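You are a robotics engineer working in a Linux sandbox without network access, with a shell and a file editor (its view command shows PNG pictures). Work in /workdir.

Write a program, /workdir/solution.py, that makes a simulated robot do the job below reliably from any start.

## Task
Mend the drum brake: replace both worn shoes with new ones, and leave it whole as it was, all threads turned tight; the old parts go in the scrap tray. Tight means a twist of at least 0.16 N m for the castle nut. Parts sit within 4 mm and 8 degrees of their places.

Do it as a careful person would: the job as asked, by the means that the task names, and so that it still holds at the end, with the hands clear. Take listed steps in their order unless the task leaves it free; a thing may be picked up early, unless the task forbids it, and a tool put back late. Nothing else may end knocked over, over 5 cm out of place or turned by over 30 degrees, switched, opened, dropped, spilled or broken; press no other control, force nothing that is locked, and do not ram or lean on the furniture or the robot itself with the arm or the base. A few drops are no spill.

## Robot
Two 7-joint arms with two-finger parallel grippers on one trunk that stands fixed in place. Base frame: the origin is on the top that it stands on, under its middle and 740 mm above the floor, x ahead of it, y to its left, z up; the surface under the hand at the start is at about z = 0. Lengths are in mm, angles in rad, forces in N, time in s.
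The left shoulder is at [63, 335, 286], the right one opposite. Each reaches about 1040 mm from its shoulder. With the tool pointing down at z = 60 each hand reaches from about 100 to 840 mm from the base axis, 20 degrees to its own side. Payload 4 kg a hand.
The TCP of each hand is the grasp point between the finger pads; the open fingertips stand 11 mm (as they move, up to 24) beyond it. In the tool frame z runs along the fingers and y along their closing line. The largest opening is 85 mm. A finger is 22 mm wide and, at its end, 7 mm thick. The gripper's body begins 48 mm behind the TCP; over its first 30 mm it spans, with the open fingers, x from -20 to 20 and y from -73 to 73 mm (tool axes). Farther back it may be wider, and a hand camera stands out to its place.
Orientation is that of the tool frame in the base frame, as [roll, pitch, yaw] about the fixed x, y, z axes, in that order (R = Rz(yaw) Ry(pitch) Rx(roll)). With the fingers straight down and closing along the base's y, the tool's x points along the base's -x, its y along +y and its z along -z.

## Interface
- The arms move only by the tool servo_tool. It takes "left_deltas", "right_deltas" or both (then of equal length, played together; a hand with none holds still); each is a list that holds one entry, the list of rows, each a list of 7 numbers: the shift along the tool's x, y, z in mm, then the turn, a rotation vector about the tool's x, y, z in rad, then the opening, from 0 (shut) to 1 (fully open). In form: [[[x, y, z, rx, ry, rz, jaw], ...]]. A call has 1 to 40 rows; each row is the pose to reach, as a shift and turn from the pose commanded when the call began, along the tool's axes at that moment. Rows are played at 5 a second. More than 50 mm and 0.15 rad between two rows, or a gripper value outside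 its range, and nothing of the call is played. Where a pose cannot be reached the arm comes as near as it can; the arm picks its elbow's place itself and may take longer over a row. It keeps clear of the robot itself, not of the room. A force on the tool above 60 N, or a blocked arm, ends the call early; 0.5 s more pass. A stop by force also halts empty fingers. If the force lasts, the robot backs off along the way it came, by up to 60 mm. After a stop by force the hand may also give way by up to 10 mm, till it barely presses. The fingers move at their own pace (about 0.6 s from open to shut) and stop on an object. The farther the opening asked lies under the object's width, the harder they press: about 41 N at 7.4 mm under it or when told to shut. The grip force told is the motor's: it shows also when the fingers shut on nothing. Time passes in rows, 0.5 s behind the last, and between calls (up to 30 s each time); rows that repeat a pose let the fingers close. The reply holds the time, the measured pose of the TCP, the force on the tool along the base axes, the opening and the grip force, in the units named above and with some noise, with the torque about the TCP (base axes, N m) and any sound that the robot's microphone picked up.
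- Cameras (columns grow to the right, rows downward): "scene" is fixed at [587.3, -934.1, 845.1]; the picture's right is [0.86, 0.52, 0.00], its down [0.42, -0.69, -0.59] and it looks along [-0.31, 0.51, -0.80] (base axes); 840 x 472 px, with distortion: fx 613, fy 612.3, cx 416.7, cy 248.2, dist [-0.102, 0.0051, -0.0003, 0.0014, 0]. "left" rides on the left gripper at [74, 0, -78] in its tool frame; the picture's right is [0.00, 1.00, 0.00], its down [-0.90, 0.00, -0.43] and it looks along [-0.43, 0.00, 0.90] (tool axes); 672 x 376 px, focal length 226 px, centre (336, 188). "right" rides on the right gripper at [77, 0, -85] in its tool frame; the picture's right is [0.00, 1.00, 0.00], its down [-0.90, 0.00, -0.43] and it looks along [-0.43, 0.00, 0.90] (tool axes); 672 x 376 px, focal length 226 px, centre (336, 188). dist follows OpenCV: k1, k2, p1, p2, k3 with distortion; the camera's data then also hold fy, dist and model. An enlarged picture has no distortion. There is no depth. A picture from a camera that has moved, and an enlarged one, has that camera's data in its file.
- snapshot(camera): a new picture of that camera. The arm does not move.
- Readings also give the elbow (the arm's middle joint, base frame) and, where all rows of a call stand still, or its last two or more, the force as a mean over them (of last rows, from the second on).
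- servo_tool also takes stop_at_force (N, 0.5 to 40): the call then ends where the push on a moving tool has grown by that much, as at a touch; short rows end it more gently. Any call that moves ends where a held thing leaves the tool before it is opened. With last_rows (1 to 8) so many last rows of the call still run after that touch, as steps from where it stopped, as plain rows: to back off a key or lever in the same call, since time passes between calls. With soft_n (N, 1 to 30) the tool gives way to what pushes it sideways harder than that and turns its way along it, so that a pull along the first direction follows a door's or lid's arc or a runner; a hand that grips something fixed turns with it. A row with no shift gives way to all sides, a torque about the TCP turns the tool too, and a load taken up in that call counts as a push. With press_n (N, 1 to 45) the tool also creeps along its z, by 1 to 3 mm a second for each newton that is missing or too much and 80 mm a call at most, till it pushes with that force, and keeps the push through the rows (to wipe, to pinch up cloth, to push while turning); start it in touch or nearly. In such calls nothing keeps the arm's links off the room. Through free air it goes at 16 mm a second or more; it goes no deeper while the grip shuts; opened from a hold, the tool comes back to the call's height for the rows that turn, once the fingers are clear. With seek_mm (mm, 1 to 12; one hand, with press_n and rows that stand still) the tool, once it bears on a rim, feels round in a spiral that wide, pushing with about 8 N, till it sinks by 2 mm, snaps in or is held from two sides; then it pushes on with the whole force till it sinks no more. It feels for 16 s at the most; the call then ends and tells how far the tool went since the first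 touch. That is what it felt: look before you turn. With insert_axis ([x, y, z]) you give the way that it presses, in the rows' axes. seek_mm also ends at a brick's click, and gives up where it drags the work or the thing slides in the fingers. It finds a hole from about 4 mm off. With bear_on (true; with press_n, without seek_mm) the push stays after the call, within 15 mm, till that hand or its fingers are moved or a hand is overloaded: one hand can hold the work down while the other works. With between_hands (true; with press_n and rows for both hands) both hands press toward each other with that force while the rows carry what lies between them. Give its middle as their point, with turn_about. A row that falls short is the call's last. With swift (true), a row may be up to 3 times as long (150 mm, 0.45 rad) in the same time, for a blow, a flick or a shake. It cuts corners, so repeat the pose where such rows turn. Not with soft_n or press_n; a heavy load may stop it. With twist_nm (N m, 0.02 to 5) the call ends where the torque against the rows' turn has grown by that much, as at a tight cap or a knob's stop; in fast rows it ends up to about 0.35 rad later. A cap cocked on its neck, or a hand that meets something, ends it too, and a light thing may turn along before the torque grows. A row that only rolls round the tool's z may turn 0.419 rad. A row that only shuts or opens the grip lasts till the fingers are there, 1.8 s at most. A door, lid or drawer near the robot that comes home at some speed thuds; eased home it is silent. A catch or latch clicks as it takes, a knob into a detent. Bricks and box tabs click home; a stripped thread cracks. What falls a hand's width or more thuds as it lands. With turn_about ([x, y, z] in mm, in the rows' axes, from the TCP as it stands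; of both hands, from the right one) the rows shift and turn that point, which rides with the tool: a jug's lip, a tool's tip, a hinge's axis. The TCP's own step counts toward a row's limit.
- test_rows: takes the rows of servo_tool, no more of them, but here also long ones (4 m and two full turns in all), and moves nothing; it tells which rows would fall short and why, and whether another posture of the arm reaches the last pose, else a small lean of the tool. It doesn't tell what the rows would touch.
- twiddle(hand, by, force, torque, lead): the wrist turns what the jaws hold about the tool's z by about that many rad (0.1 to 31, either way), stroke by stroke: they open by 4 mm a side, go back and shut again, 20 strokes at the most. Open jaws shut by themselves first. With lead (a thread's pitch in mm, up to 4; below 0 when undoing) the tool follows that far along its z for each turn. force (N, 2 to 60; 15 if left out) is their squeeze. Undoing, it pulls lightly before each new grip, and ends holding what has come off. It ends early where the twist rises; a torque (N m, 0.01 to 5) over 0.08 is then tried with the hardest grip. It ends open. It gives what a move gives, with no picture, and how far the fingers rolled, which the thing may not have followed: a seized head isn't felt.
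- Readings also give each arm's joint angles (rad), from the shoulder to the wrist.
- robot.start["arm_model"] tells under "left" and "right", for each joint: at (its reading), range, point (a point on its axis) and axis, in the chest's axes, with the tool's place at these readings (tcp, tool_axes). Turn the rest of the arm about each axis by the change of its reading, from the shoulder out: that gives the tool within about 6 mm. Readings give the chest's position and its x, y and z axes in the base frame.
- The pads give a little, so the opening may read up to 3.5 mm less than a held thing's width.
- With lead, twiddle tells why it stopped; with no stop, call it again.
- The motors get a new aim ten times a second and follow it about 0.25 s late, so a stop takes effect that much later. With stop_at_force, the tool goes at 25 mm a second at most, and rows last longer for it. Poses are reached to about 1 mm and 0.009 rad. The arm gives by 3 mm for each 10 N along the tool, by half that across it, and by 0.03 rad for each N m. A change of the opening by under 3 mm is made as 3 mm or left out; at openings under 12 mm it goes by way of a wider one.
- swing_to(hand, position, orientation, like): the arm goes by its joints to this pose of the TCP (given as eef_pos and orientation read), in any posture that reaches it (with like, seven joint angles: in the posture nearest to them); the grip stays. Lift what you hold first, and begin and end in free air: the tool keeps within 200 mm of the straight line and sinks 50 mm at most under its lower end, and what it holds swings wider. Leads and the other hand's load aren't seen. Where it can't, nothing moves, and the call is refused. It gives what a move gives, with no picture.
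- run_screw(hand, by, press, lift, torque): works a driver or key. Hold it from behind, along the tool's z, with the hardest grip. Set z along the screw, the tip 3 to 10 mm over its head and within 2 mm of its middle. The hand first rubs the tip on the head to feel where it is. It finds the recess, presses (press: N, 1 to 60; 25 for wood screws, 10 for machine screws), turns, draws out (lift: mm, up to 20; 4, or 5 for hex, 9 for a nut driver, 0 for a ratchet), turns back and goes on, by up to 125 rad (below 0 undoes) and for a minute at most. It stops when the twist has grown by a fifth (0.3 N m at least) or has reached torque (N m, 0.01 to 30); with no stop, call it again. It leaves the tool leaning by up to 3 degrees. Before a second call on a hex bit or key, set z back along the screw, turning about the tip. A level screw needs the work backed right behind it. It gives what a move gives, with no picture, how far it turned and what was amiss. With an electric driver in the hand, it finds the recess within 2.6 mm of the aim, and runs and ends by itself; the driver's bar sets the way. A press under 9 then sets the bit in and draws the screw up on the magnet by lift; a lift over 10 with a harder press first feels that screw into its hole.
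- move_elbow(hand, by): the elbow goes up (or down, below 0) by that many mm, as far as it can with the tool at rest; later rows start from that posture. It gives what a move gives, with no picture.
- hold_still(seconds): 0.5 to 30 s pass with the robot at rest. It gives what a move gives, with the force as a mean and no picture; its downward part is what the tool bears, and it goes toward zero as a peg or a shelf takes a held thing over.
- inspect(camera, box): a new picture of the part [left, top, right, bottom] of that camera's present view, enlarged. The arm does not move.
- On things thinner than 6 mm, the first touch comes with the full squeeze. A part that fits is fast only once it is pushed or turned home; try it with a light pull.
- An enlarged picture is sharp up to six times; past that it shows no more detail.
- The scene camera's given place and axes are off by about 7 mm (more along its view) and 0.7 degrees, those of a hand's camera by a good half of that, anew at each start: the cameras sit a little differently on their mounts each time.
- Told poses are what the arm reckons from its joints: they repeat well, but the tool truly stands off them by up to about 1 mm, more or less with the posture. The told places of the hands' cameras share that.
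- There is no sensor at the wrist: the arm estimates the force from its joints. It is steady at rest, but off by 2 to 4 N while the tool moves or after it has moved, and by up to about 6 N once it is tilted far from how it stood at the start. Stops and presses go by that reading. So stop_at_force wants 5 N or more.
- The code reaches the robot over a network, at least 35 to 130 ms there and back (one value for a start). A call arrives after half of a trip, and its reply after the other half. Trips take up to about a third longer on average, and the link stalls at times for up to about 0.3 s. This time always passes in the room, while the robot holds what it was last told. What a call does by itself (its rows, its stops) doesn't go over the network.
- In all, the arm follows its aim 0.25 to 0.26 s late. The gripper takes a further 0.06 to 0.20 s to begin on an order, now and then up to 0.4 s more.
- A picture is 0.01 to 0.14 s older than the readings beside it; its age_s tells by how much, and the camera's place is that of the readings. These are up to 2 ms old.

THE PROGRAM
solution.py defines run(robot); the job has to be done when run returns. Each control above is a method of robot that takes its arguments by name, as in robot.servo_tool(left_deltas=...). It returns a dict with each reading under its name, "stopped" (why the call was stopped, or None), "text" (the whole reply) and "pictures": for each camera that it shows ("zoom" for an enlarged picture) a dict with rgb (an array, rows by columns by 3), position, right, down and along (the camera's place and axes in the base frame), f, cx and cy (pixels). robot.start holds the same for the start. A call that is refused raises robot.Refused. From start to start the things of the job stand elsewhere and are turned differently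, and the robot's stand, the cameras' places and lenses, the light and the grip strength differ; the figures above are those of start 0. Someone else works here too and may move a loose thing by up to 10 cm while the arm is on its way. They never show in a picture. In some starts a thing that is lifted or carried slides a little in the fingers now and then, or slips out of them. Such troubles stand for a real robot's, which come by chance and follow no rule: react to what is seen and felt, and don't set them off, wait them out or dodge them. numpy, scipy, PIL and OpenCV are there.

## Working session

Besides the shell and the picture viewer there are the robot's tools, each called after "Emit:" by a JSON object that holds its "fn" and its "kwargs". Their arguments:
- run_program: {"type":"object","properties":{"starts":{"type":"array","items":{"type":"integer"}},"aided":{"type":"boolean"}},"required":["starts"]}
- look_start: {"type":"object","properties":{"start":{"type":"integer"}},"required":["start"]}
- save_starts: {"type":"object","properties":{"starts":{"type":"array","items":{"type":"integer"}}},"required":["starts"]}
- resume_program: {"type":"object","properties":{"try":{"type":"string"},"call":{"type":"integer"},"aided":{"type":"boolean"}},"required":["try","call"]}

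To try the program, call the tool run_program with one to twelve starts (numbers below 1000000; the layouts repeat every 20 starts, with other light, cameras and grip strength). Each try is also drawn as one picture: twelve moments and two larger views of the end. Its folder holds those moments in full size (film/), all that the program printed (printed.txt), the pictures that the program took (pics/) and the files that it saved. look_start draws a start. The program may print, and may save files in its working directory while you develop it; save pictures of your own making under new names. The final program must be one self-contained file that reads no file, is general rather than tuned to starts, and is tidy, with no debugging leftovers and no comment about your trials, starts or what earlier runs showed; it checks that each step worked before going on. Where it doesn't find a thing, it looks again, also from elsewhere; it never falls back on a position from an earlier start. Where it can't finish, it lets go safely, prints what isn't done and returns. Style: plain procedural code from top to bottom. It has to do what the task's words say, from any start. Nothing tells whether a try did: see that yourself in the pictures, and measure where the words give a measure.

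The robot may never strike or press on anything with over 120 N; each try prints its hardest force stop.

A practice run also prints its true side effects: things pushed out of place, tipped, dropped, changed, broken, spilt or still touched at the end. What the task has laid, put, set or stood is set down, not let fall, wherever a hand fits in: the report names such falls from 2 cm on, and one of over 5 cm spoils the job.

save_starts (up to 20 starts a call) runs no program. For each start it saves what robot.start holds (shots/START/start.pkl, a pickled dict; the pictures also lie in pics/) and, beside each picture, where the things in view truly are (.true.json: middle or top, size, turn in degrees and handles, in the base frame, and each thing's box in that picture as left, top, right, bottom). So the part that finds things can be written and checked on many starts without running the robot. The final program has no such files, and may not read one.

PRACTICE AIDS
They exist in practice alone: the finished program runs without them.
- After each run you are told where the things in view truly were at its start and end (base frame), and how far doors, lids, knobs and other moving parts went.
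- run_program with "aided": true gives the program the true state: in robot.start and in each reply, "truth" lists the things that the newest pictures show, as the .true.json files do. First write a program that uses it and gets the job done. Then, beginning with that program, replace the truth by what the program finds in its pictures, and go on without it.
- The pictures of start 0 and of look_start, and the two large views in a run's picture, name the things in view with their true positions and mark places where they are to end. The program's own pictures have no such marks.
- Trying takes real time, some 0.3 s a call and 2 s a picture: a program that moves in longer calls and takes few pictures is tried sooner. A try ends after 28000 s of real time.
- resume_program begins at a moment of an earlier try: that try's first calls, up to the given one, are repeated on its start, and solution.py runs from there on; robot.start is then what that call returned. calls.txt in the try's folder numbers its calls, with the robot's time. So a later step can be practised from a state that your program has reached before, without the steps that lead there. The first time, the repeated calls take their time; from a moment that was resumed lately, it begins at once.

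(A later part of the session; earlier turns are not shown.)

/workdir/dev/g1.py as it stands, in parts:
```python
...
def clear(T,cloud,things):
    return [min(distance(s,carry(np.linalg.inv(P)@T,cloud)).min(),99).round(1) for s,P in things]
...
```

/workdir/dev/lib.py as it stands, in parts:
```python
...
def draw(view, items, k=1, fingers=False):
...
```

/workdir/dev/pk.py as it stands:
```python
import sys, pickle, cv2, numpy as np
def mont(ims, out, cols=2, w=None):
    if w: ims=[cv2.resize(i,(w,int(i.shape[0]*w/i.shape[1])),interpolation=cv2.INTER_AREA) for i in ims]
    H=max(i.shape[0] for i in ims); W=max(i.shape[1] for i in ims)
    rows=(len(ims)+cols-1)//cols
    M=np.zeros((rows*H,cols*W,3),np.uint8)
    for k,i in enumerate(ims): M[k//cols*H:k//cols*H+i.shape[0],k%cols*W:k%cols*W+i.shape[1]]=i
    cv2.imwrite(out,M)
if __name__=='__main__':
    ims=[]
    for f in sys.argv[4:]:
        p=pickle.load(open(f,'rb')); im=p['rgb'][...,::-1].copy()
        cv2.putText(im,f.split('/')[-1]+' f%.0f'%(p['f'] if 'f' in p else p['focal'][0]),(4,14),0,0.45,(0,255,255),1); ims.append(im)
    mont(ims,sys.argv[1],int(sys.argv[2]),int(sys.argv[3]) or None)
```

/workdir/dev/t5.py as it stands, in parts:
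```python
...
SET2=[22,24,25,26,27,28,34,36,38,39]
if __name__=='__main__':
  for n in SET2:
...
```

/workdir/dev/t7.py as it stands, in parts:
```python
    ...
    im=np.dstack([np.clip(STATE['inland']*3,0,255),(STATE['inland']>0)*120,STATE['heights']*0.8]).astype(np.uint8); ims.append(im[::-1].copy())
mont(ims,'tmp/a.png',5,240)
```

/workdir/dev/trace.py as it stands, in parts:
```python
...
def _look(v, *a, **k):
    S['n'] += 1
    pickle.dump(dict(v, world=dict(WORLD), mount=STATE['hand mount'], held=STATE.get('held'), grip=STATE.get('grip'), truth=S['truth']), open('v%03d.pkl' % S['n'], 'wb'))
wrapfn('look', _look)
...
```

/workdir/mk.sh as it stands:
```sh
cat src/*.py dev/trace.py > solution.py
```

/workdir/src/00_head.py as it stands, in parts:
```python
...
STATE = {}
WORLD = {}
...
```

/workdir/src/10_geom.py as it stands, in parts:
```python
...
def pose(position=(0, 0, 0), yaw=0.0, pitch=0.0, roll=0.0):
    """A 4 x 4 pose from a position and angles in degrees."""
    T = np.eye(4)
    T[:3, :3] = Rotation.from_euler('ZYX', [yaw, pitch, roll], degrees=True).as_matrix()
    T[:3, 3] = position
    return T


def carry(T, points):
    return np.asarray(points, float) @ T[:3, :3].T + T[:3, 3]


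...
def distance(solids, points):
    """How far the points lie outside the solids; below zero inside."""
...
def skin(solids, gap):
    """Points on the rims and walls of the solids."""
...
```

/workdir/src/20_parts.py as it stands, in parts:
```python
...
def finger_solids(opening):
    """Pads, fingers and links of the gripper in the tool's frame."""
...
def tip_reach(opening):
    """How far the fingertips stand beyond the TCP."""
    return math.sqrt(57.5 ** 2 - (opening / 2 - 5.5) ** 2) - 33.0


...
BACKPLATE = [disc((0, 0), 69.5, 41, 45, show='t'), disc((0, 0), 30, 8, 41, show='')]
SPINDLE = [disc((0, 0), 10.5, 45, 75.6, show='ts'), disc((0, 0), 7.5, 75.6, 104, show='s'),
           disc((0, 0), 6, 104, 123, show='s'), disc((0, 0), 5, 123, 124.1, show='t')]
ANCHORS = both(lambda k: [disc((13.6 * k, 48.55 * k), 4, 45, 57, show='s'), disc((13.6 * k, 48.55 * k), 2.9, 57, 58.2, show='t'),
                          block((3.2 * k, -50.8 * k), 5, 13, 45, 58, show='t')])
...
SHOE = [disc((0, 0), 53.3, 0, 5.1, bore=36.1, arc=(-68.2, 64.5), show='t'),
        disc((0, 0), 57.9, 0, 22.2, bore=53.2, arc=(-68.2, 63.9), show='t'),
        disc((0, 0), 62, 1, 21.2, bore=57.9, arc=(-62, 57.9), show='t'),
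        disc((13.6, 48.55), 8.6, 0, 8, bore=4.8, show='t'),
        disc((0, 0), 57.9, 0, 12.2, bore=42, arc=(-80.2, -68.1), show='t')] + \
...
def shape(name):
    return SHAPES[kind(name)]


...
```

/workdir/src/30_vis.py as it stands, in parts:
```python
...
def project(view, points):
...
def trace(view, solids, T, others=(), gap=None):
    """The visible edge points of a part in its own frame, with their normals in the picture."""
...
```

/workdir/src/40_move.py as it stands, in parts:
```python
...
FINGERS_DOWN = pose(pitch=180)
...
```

```bash
cd /workdir; cut -c1-230 runs/018_start23/printed.txt
```

```text
 21   36 calibrate 0.81 [ 297.3 -395.8    0. ] y44.9 t0.0 [ 3.  -4.3  0.2]
 21   36 survey tray [ 161.2 -138.5    0. ] y135.3 t0.0 first new shoe [ 436.3 -399.3    0. ] y55.2 t0.0 second new shoe [ 310.8 -637.2    0. ] y31.8 t0.0
 21   36 plan nut to [ 381.3 -287.8    0. ] y90.0 t0.0 G [-0. -0. 26.] [ 0.  0. -1.]  post [292.   1.] [328.  -7.] tight 0.6 0.6 3s
 24   63   glance nut True [ 296.9 -395.8  107. ] y75.0 t0.0 q 0.97 v9  TRUE d[-0.1  0.2  0.6] y-45.0 t0
 27  143     twiddle -31 [297.2, -396.0, 137.1] w 36.0 M [0.36, 0.02, -0.11] None ['fingers rolled: -15.184', 'strokes: 6']
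 28  214     twiddle -31 [297.5, -396.5, 140.0] w 36.0 M [-0.12, 0.22, 0.04] None ['fingers rolled: -12.741', 'strokes: 5']
 29  281     twiddle -31 [296.7, -395.9, 147.0] w 24.0 M [0.19, -0.09, -0.04] it has come off its thread and is still held ['fingers rolled: -12.566', 'strokes: 5']
 31  283   take nut True w 24.0 z 163
 34  290   grip [ 1.1  0.3 -0.9] [ 0.5  2.3 -0.1] q 0.70 0.83 0.84 v10 w 24.0  TRUE d[-0.7  0.3 -0.2] y-30.0 t2
 36  296   lower -0.5 F [-1.  -1.4  5.7]
 40  302   glance nut True [ 382.2 -287.8   -0.5] y90.4 t0.1 q 0.89 v11  TRUE d[ 0.2  0.2 -0.9] y-30.0 t0
 40  302 plan washer to [ 249.3 -539.8   -0.3] y0.0 t0.0 G [ 0. -0. 25.] [-0.  0. -1.]  post [288.   0.] [287. -12.] tight 1.2 1.9 5s
 42  312   glance washer True [ 296.9 -396.   101. ] y44.9 t0.0 q 0.88 v12  TRUE d[-0.1  0.   0.1] y-45.0 t0
 46  320   take washer True w 29.6 z 164
 49  326   grip [0.6 0.3 0. ] [ 0.  0. -0.] q 0.94 0.94 0.94 v13 w 29.6  TRUE d[-0.7  0.2 -0.6] y-90.0 t0
 51  332   lower -0.1 F [-1.3 -1.   0.7]
 55  338   glance washer True [ 249.3 -540.3   -0.4] y-0.3 t0.0 q 0.86 v14  TRUE d[ 0.3 -0.3 -0.4] y-90.0 t0
 55  338 plan drum to [ 441.3 -527.8   -0.5] y90.0 t0.0 G [-0. -0. 61.] [ 0.  0. -1.]  post [279.  -5.] [438.  -3.] tight 0.1 0.0 0s
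 57  343   glance drum True [ 297.1 -395.9   47. ] y99.1 t0.0 q 0.92 v15  TRUE d[0.1 0.1 0.2] y-45.0 t0
 61  353   take drum True w 39.6 z 173
 64  360   grip [0.  0.3 0. ] [ 0.   0.  -0.2] q 0.84 0.87 0.83 v16 w 39.6  TRUE d[-0.1  0.5  0.6] y-54.0 t0
 66  366   lower 0.9 F [-0.1 -2.1 -3.2]
 70  371   glance drum True [ 441.4 -528.6    0.4] y90.3 t0.1 q 0.89 v17  TRUE d[0.4 0.3 0.6] y-54.0 t0
 72  376 inside q 0.44 0.37 0.45 0.38 0.85 0.92 0.82 0.96 v18 [-0.3, 0.4, 0.0] [0.0, 0.2, 0.1] [-0.3, -0.3, -0.1] [-0.1, -0.2, 0.2]
 72  376 plan first spring to [ 321.3 -203.8    5.7] y-150.0 t20.0 G [-9.  7. 22.] [ 0.12 -0.31 -0.94]  post [277.   4.] [340.   2.] tight 2.9 0.5 2s
 74  382   glance first spring True [ 275.8 -417.1   66. ] y135.2 t0.8 q 0.80 v19  TRUE d[-0.2 -0.1  0. ] y-45.0 t0
 78  391   take first spring True w 12.4 z 147
 81  398   grip [2.8 0.3 1. ] [ 0.8  0.3 -0. ] q 0.49 0.68 0.69 v20 w 12.4  TRUE d[-1.7 -0.9 -2.5] y30.0 t24
 83  404   lower -1.4 F [ 0.1 -0.6  2.2]
 87  410   glance first spring True [ 324.3 -204.3    4.4] y-149.9 t12.7 q 0.68 v21  TRUE d[ 0.3 -0.3 -1.6] y30.0 t0
 87  410 plan second spring to [ 573.3 -431.8    5.7] y0.0 t20.0 G [ 6.  7. 22.] [-0.   -0.31 -0.95]  post [350. -49.] [534.  12.] tight 3.2 0.3 2s
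 89  417   glance second spring True [ 318.1 -375.    66. ] y-45.1 t0.3 q 0.71 v22  TRUE d[ 0.1 -0.   0. ] y-45.0 t0
 94  427   take second spring False w 16.8 z 145
 96  429   glance second spring True [ 316.8 -376.    66. ] y-45.2 t1.4 q 0.71 v23  TRUE d[-0.2 -0.   0. ] y-45.0 t0
 96  429 plan second spring to [ 573.3 -431.8    5.7] y0.0 t20.0 G [12.  7. 22.] [-0.   -0.31 -0.95]  post [357. -49.] [540.  12.] tight 3.4 0.3 2s
 98  434   glance second spring True [ 317.2 -375.9   66. ] y-45.1 t0.3 q 0.75 v24  TRUE d[0.2 0.1 0. ] y-45.0 t0
102  444   take second spring True w 11.6 z 152
105  452   grip [ 0.5  0.  -0. ] [ 0.  -0.  -0.1] q 0.60 0.62 0.59 v25 w 11.6  TRUE d[-0.8  0.3 -0.6] y0.0 t31
107  457   lower 0.5 F [-2.   0.  -2.3]
111  463   glance second spring True [ 574.7 -433.6    6.2] y0.4 t21.4 q 0.63 v26  TRUE d[ 0.7 -0.6  0.2] y0.0 t45
111  463 plan first worn shoe to [ 217.  -193.9    4. ] y135.3 t0.0 G [ 54. -19.  35.] [ 0.06  0.3  -0.95]  post [308.  26.] [323. -15.] tight 1.9 0.0 1s
114  470   glance first worn shoe True [ 296.9 -396.7   45. ] y135.1 t0.0 q 0.82 v27  TRUE d[ 0.2  0.  -0.3] y135.0 t0
118  479   take first worn shoe True w 10.0 z 111
121  485   grip [-0.1 -0.1  0. ] [1.7 1.6 1.1] q 0.56 0.65 0.80 v28 w 10.0  TRUE d[-0.1  0.3 -0.1] y137.0 t2
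123  491   lower 0.1 F [-0.1 -2.1  0.3]
127  497   glance first worn shoe True [ 217.8 -193.7    4.1] y135.5 t0.2 q 0.81 v29  TRUE d[-0.1  0.9 -0.1] y135.0 t0
127  497 plan second worn shoe to [105.4 -83.1   4. ] y-44.7 t0.0 G [57. -5. 35.] [-0.06 -0.3  -0.95]  post [369.  42.] [307. -24.] tight 1.7 0.0 1s
130  505   glance second worn shoe True [ 296.5 -395.3   45. ] y-46.1 t0.0 q 0.83 v30  TRUE d[-0.3 -0.6 -0.3] y-46.0 t0
134  513   take second worn shoe True w 10.0 z 110
137  523   grip [-0.2  0.9  0.2] [-3.   0.4 -0.9] q 0.45 0.45 0.75 v31 w 10.0  TRUE d[ 0.   0.  -0.1] y-47.0 t3
139  528   lower -0.1 F [ 1.  -0.1  2.1]
143  534   glance second worn shoe True [106.3 -83.1   3.9] y-44.8 t0.1 q 0.86 v32  TRUE d[ 0.1  0.1 -0.4] y-45.0 t0
143  534 plan first new shoe to [ 297.2 -396.3   45. ] y134.9 t0.0 G [56. -9. 35.] [ 0.    0.41 -0.91]  post [530. -24.] [311.  32.] tight 1.8 0.2 1s
146  543   glance first new shoe True [ 435.5 -399.7    0. ] y55.3 t0.0 q 0.84 v33  TRUE d[ 0.7 -0.1 -0.3] y55.0 t0
150  551   take first new shoe True w 10.8 z 75
153  558   grip [ 0.4 -0.4 -0.4] [2.2 0.2 1.7] q 0.66 0.74 0.84 v34 w 10.8  TRUE d[-0.2  0.1  0.8] y137.0 t1
155  563   lower 0.1 F [ 0.   1.5 -0.6]
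159  569   glance first new shoe True [ 297.7 -396.4   45.1] y134.9 t0.1 q 0.82 v35  TRUE d[ 0.1  0.5 -0.2] y135.0 t0
159  569 plan second new shoe to [ 296.9 -395.9   45. ] y-45.2 t0.0 G [57.  3. 35.] [-0.08  0.4  -0.91]  post [532.  -3.] [306. -78.] tight 1.8 0.1 2s
162  578   glance second new shoe True [ 310.2 -636.6   -0. ] y31.6 t0.0 q 0.84 v36  TRUE d[-0.2 -0.  -0.4] y31.0 t0
166  587   take second new shoe True w 10.4 z 75
169  592   grip [ 0.8 -0.6  0.4] [3.2 0.6 0.9] q 0.52 0.51 0.78 v37 w 10.4  TRUE d[0.2 0.  0.4] y-43.0 t3
171  597   lower 0.2 F [ 0.1 -1.9  0.2]
175  603   glance second new shoe True [ 296.8 -395.1   45.2] y-45.2 t0.1 q 0.88 v38  TRUE d[-0.6  0.  -0.1] y-45.0 t0
175  603 plan first spring to [ 275.8 -417.    66.2] y135.0 t0.0 G [-3.  7. 22.] [ 0.12 -0.31 -0.94]  post [340.  10.] [272.   4.] tight 2.6 2.6 3s
178  614   glance first spring True [ 324.1 -204.1    4.4] y-149.8 t7.0 q 0.76 v39  TRUE d[ 0.1 -0.1 -1.6] y30.0 t0
182  623   take first spring True w 12.4 z 69
185  630   grip [ 1.9  0.2 -0.3] [0.  0.  0.1] q 0.56 0.59 0.58 v40 w 12.4  TRUE d[-0.4  2.2 -3.4] y-44.0 t13
188  637   lower 4.3 F [ 0.4 -1.5  0.5]
190  640   grip [ 3.   0.2 -0.4] [-0.  -0.1 -0.3] q 0.51 0.58 0.56 v41 w 12.0  TRUE d[-0.8  3.3 -4.5] y-45.0 t23
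193  648   lower 3.8 F [0.9 0.4 1.7]
195  651   grip [ 5.2  0.1 -0.7] [0.1 0.2 0.6] q 0.45 0.49 0.44 v42 w 11.6  TRUE d[-2.8  5.2 -4. ] y-45.0 t23
198  659   lower 3.1 F [-0.7 -0.9 -0.6]
200  662   grip [ 3.3  0.4 -0.7] [ 0.3  1.5 -0.3] q 0.40 0.50 0.49 v43 w 11.6  TRUE d[-1.   3.8 -4.7] y-46.0 t23
203  670   lower 3.9 F [-0.9 -0.3 -1.5]
205  673   grip [ 2.5  0.4 -0.6] [ 0.2  1.3 -1.1] q 0.40 0.50 0.45 v44 w 11.6  TRUE d[-1.   3.5 -4.5] y-45.0 t24
208  680   lower 4.1 F [ 0.1 -0.7 -0.7]
210  683   grip [ 5.8  0.4 -1. ] [ 0.3  1.5 -0.4] q 0.54 0.57 0.52 v45 w 11.6  TRUE d[-2.9  5.5 -4.9] y-44.0 t25
213  691   lower 1.3 F [ 1.  -1.9 -0.5]
217  697   glance first spring False [ 280.4 -420.9   67.5] y137.2 t3.3 q 0.64 v46  TRUE d[-0.6  2.1 -2.5] y-45.0 t7
Traceback (most recent call last):
  File "solution.py", line 1200, in run
    hook(robot); _run(robot)
                 ~~~~^^^^^^^
  File "solution.py", line 1131, in run
    refit(robot, name, spring_seats(shoes, side), 3)
    ~~~~~^^^^^^^^^^^^^^^^^^^^^^^^^^^^^^^^^^^^^^^^^^^
  File "solution.py", line 1099, in refit
    move(robot, name, lambda: [(k, T) for k, T in enumerate(seats)], lambda T: min(apart(name, T, U) for U in seats) < play, True)
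    ~~~~^^^^^^^^^^^^^^^^^^^^^^^^^^^^^^^^^^^^^^^^^^^^^^^^^^^^^^^^^^^^^^^^^^^^^^^^^^^^^^^^^^^^^^^^^^^^^^^^^^^^^^^^^^^^^^^^^^^^^^^^^^
  File "solution.py", line 1183, in move
    return _move(robot, name, *a, **k)
  File "solution.py", line 1070, in move
    search(robot, name)
    ~~~~~~^^^^^^^^^^^^^
  File "solution.py", line 1155, in g
    r = f(*a, **k); S['dt'] = time.process_time() - t0; after(r, *a, **k); return r
  File "solution.py", line 954, in search
    raise Stuck(f'the {name} was not found')
<run_path>.Stuck: the first spring was not found
```

```bash
cd /workdir
cat > dev/sv.py <<'E'
from lib import *
def load(run, k):
    v=pickle.load(open(glob.glob('/workdir/runs/%s*/v%03d.pkl'%(run,k))[0],'rb')); WORLD.clear(); WORLD.update(v['world']); STATE['hand mount']=v['mount']; return v
if __name__=='__main__':
    ims=[]
    for k in map(int,sys.argv[3:]):
        v=load(sys.argv[1],k)
        items=[(shape(v['held']),v['tool']@np.linalg.inv(v['grip']))] if v['held'] else []
        im=draw(v,items); cv2.putText(im,'v%d'%k,(4,16),0,0.6,(0,255,255),2); ims.append(im)
    mont(ims,'tmp/a.png',int(sys.argv[2]))
E
python3 dev/sv.py 018 2 19 20 21 25 39 40 41 46; python3 - <<'E'
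import pickle,glob
for k in (19,20,21,24,25,26,39,40,41,46):
    v=pickle.load(open('/workdir/runs/018_start23/v%03d.pkl'%k,'rb')); print(k,[(t['centre'],t['yaw'],t['tilt'],t['foot_top_z']) for t in v['truth'] if 'return' in t['name']])
E
```

```text
19 [([276.0, -417.0, 66.0], -45.0, 0, [60.0, 72.0]), ([318.0, -375.0, 66.0], -45.0, 0, [60.0, 72.0])]
20 [([321.0, -204.0, 50.0], 30.0, 24, [42.0, 58.0])]
21 [([324.0, -204.0, 6.0], 30.0, 0, [0.0, 12.0])]
24 [([317.0, -376.0, 66.0], -45.0, 0, [60.0, 72.0])]
25 [([573.0, -433.0, 46.0], 0.0, 31, [38.0, 54.0])]
26 [([574.0, -433.0, 6.0], 0.0, 45, [-2.0, 14.0])]
39 [([324.0, -204.0, 6.0], 30.0, 0, [0.0, 12.0])]
40 [([274.0, -418.0, 130.0], -44.0, 13, [122.0, 137.0])]
41 [([276.0, -420.0, 133.0], -45.0, 23, [125.0, 140.0])]
46 [([281.0, -423.0, 70.0], -45.0, 7, [60.0, 81.0])]
```

View /workdir/tmp/a.png

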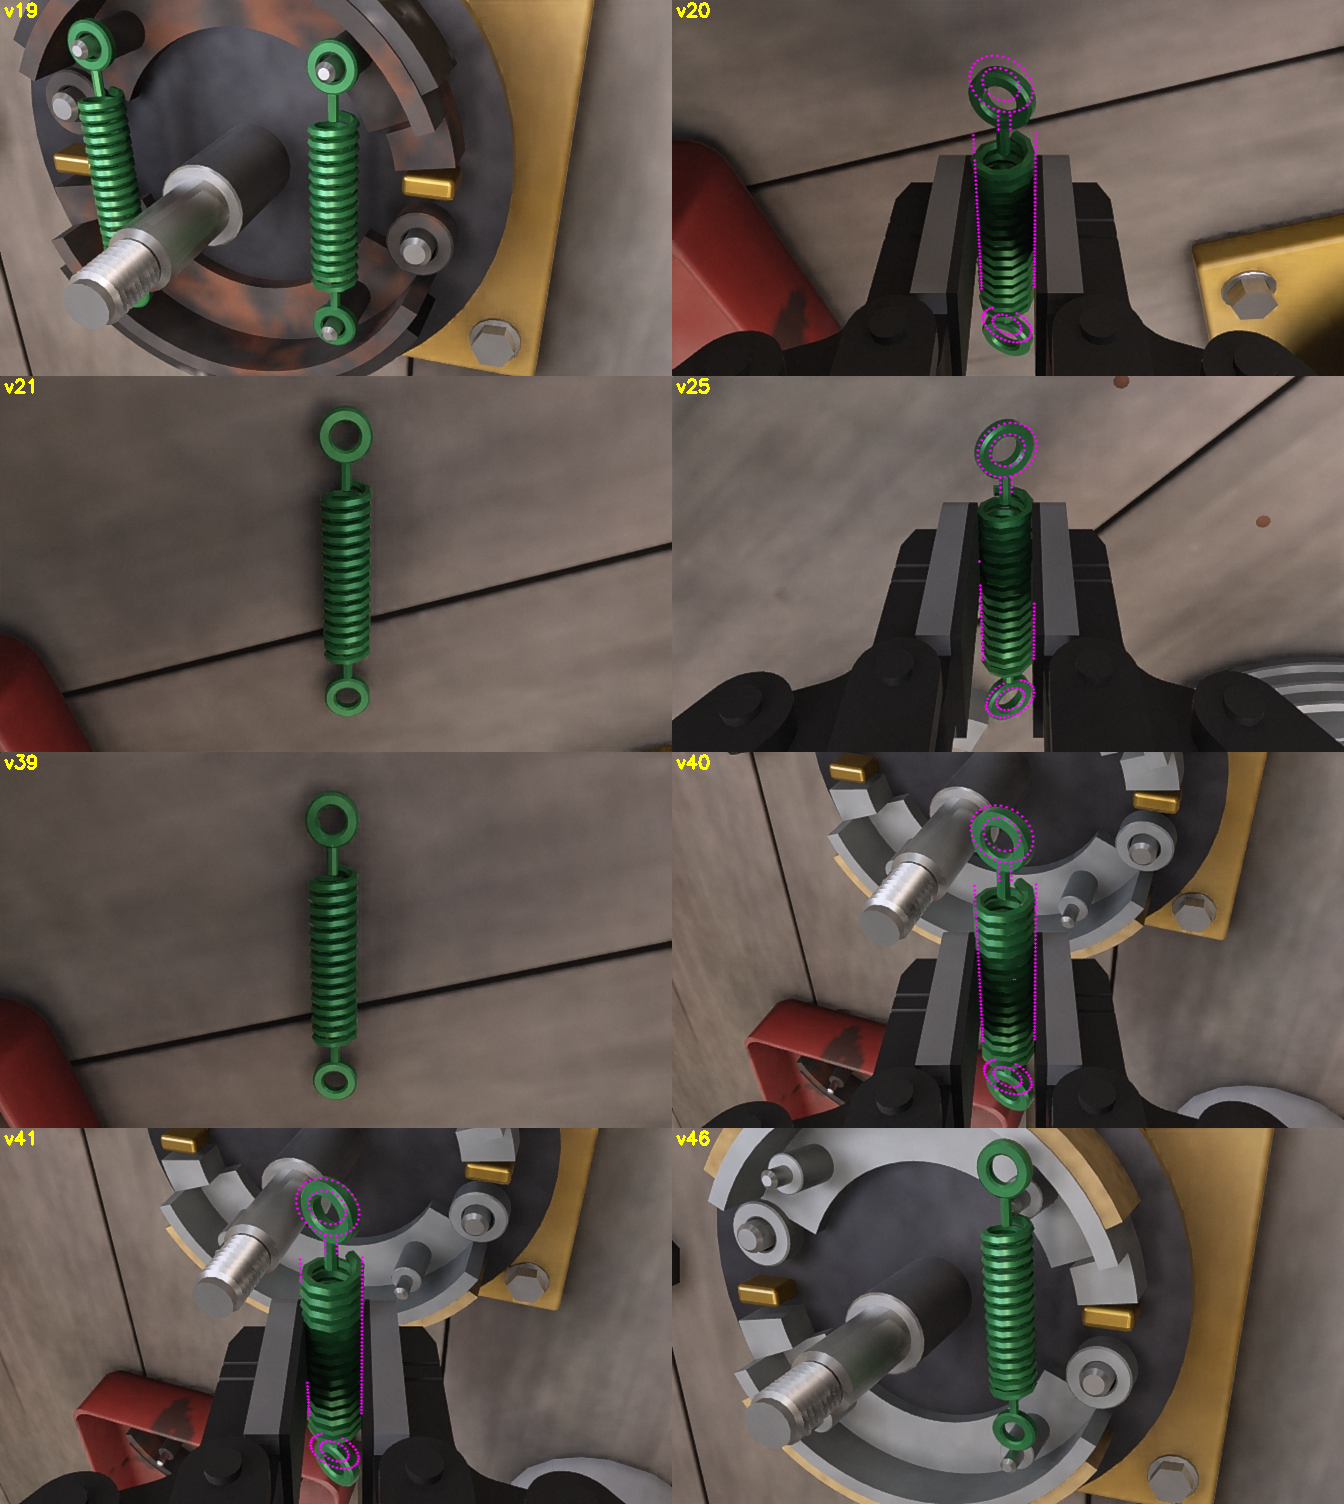

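```bash
cd /workdir; cat > dev/g4.py <<'E'
from lib import *
I=np.eye(4)
things=[(SPINDLE,I),(ANCHORS+BACKPLATE,I),(SHOE,pose((0,0,45))),(SHOE,pose((0,0,45),180))]
def clr(T,w):
    P=carry(T,np.vstack([skin([s],1.5) for s in finger_solids(w)])) if w not in C else carry(T,C[w])
    return [distance(s,carry(np.linalg.inv(U),P)).min() for s,U in things]
C={w:np.vstack([skin([s],2.0) for s in finger_solids(w)]) for w in (15.5,)}
seat=pose((0,30.2,66))
for roll in (0,3,6,9,12):
    out=[]
    for s in (-18,-15,-12,-9,9,12,15,18):
        for pitch in (10,14,18,22,26,30):
            for depth in (0,1.2,2.5):
                G=pose((s,0,0),roll=-roll)@FINGERS_DOWN@pose(pitch=pitch*np.sign(s))@pose((0,0,depth-tip_reach(12)))
                if G[0,2]*s>0: G=pose((s,0,0),roll=-roll)@FINGERS_DOWN@pose(pitch=-pitch*np.sign(s))@pose((0,0,depth-tip_reach(12)))
                c=clr(seat@G,15.5); bench=carry(G,C[15.5])[:,2].min()+5.8
                out.append((min(c),s,pitch,depth,np.round(c,1).tolist(),round(bench,1),G[:3,2].round(2).tolist()))
    out.sort(reverse=True); print('roll',roll)
    for o in out[:3]+[o for o in out if o[3]>1][:3]: print('   %.1f'%o[0],*o[1:])
E
python3 dev/g4.py
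```

```text
roll 0
   1.3 12 30 0 [1.3, 5.1, 1.4, 16.8] 0.2 [-0.5, 0.0, -0.87]
   0.8 15 10 1.2 [0.9, 6.5, 0.8, 14.0] 2.7 [-0.17, 0.0, -0.98]
   0.8 -15 10 1.2 [0.9, 8.3, 9.4, 0.8] 2.7 [0.17, 0.0, -0.98]
   0.8 15 10 1.2 [0.9, 6.5, 0.8, 14.0] 2.7 [-0.17, 0.0, -0.98]
   0.8 -15 10 1.2 [0.9, 8.3, 9.4, 0.8] 2.7 [0.17, 0.0, -0.98]
   0.8 12 30 1.2 [0.8, 4.0, 1.2, 15.7] -0.8 [-0.5, 0.0, -0.87]
roll 3
   1.4 12 26 0 [1.8, 5.0, 1.4, 15.8] 0.1 [-0.44, -0.05, -0.9]
   1.3 12 22 0 [1.3, 5.4, 1.4, 15.0] 0.9 [-0.37, -0.05, -0.93]
   1.1 12 30 1.2 [1.3, 3.5, 1.1, 15.4] -1.6 [-0.5, -0.05, -0.86]
   1.1 12 30 1.2 [1.3, 3.5, 1.1, 15.4] -1.6 [-0.5, -0.05, -0.86]
   0.8 12 26 1.2 [0.8, 3.9, 1.2, 14.6] -0.9 [-0.44, -0.05, -0.9]
   0.7 12 30 2.5 [0.7, 2.4, 1.0, 14.1] -2.7 [-0.5, -0.05, -0.86]
roll 6
   2.0 9 30 0 [2.1, 2.8, 2.0, 14.5] -1.3 [-0.5, -0.09, -0.86]
   1.8 9 26 0 [1.8, 3.3, 2.2, 13.9] -0.6 [-0.44, -0.09, -0.89]
   1.5 12 14 0 [1.5, 5.4, 1.8, 13.2] 1.6 [-0.24, -0.1, -0.96]
   1.2 12 22 1.2 [1.3, 3.7, 1.2, 13.5] -1.0 [-0.37, -0.1, -0.92]
   1.1 12 26 1.2 [1.8, 3.3, 1.1, 14.2] -1.7 [-0.44, -0.09, -0.89]
   1.0 9 30 1.2 [1.0, 1.9, 2.0, 13.5] -2.3 [-0.5, -0.09, -0.86]
roll 9
   2.2 9 18 0 [2.2, 3.6, 2.6, 11.7] 0.1 [-0.31, -0.15, -0.94]
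   2.2 9 22 0 [2.6, 3.2, 2.2, 12.4] -0.7 [-0.37, -0.15, -0.92]
   2.0 9 26 0 [2.9, 2.8, 2.0, 13.2] -1.4 [-0.44, -0.14, -0.89]
   1.8 9 26 1.2 [1.8, 2.0, 1.9, 12.0] -2.4 [-0.44, -0.14, -0.89]
   1.6 9 30 1.2 [2.1, 1.6, 1.6, 12.8] -3.1 [-0.5, -0.14, -0.86]
   1.5 9 22 1.2 [1.5, 2.3, 2.3, 11.2] -1.8 [-0.37, -0.15, -0.92]
roll 12
   2.3 9 18 1.2 [2.3, 2.3, 2.3, 9.8] -1.8 [-0.31, -0.2, -0.93]
   2.1 9 18 0 [3.4, 3.1, 2.1, 11.0] -0.7 [-0.31, -0.2, -0.93]
   2.1 9 22 0 [3.7, 2.7, 2.1, 11.7] -1.4 [-0.37, -0.19, -0.91]
   2.3 9 18 1.2 [2.3, 2.3, 2.3, 9.8] -1.8 [-0.31, -0.2, -0.93]
   1.9 9 22 1.2 [2.6, 2.1, 1.9, 10.6] -2.5 [-0.37, -0.19, -0.91]
   1.7 9 26 1.2 [2.9, 1.8, 1.7, 11.3] -3.1 [-0.44, -0.19, -0.88]
```

```bash
cd /workdir; cat > dev/t9.py <<'E'
from sv import *
ims=[]
for k in (19,21,26,39):
    v=load('018',k); name='first spring' if k!=26 else 'second spring'
    t=min((t for t in v['truth'] if 'return' in t['name']),key=lambda t:np.linalg.norm(np.array(t['centre'])-WORLD[name][:3,3]))
    T=WORLD[name]
    for end in (-1,1):
        c=project(v,carry(T,(30*end,0,0))).astype(int); im=v['rgb'][...,::-1]; im=cv2.copyMakeBorder(im,80,80,80,80,cv2.BORDER_CONSTANT)
        ims.append(cv2.resize(im[c[1]+20:c[1]+140,c[0]+35:c[0]+125],None,fx=3.6,fy=3.6,interpolation=cv2.INTER_CUBIC))
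mont(ims,'tmp/a.png',4)
E
python3 dev/t9.py
```

```text
(no output)
```

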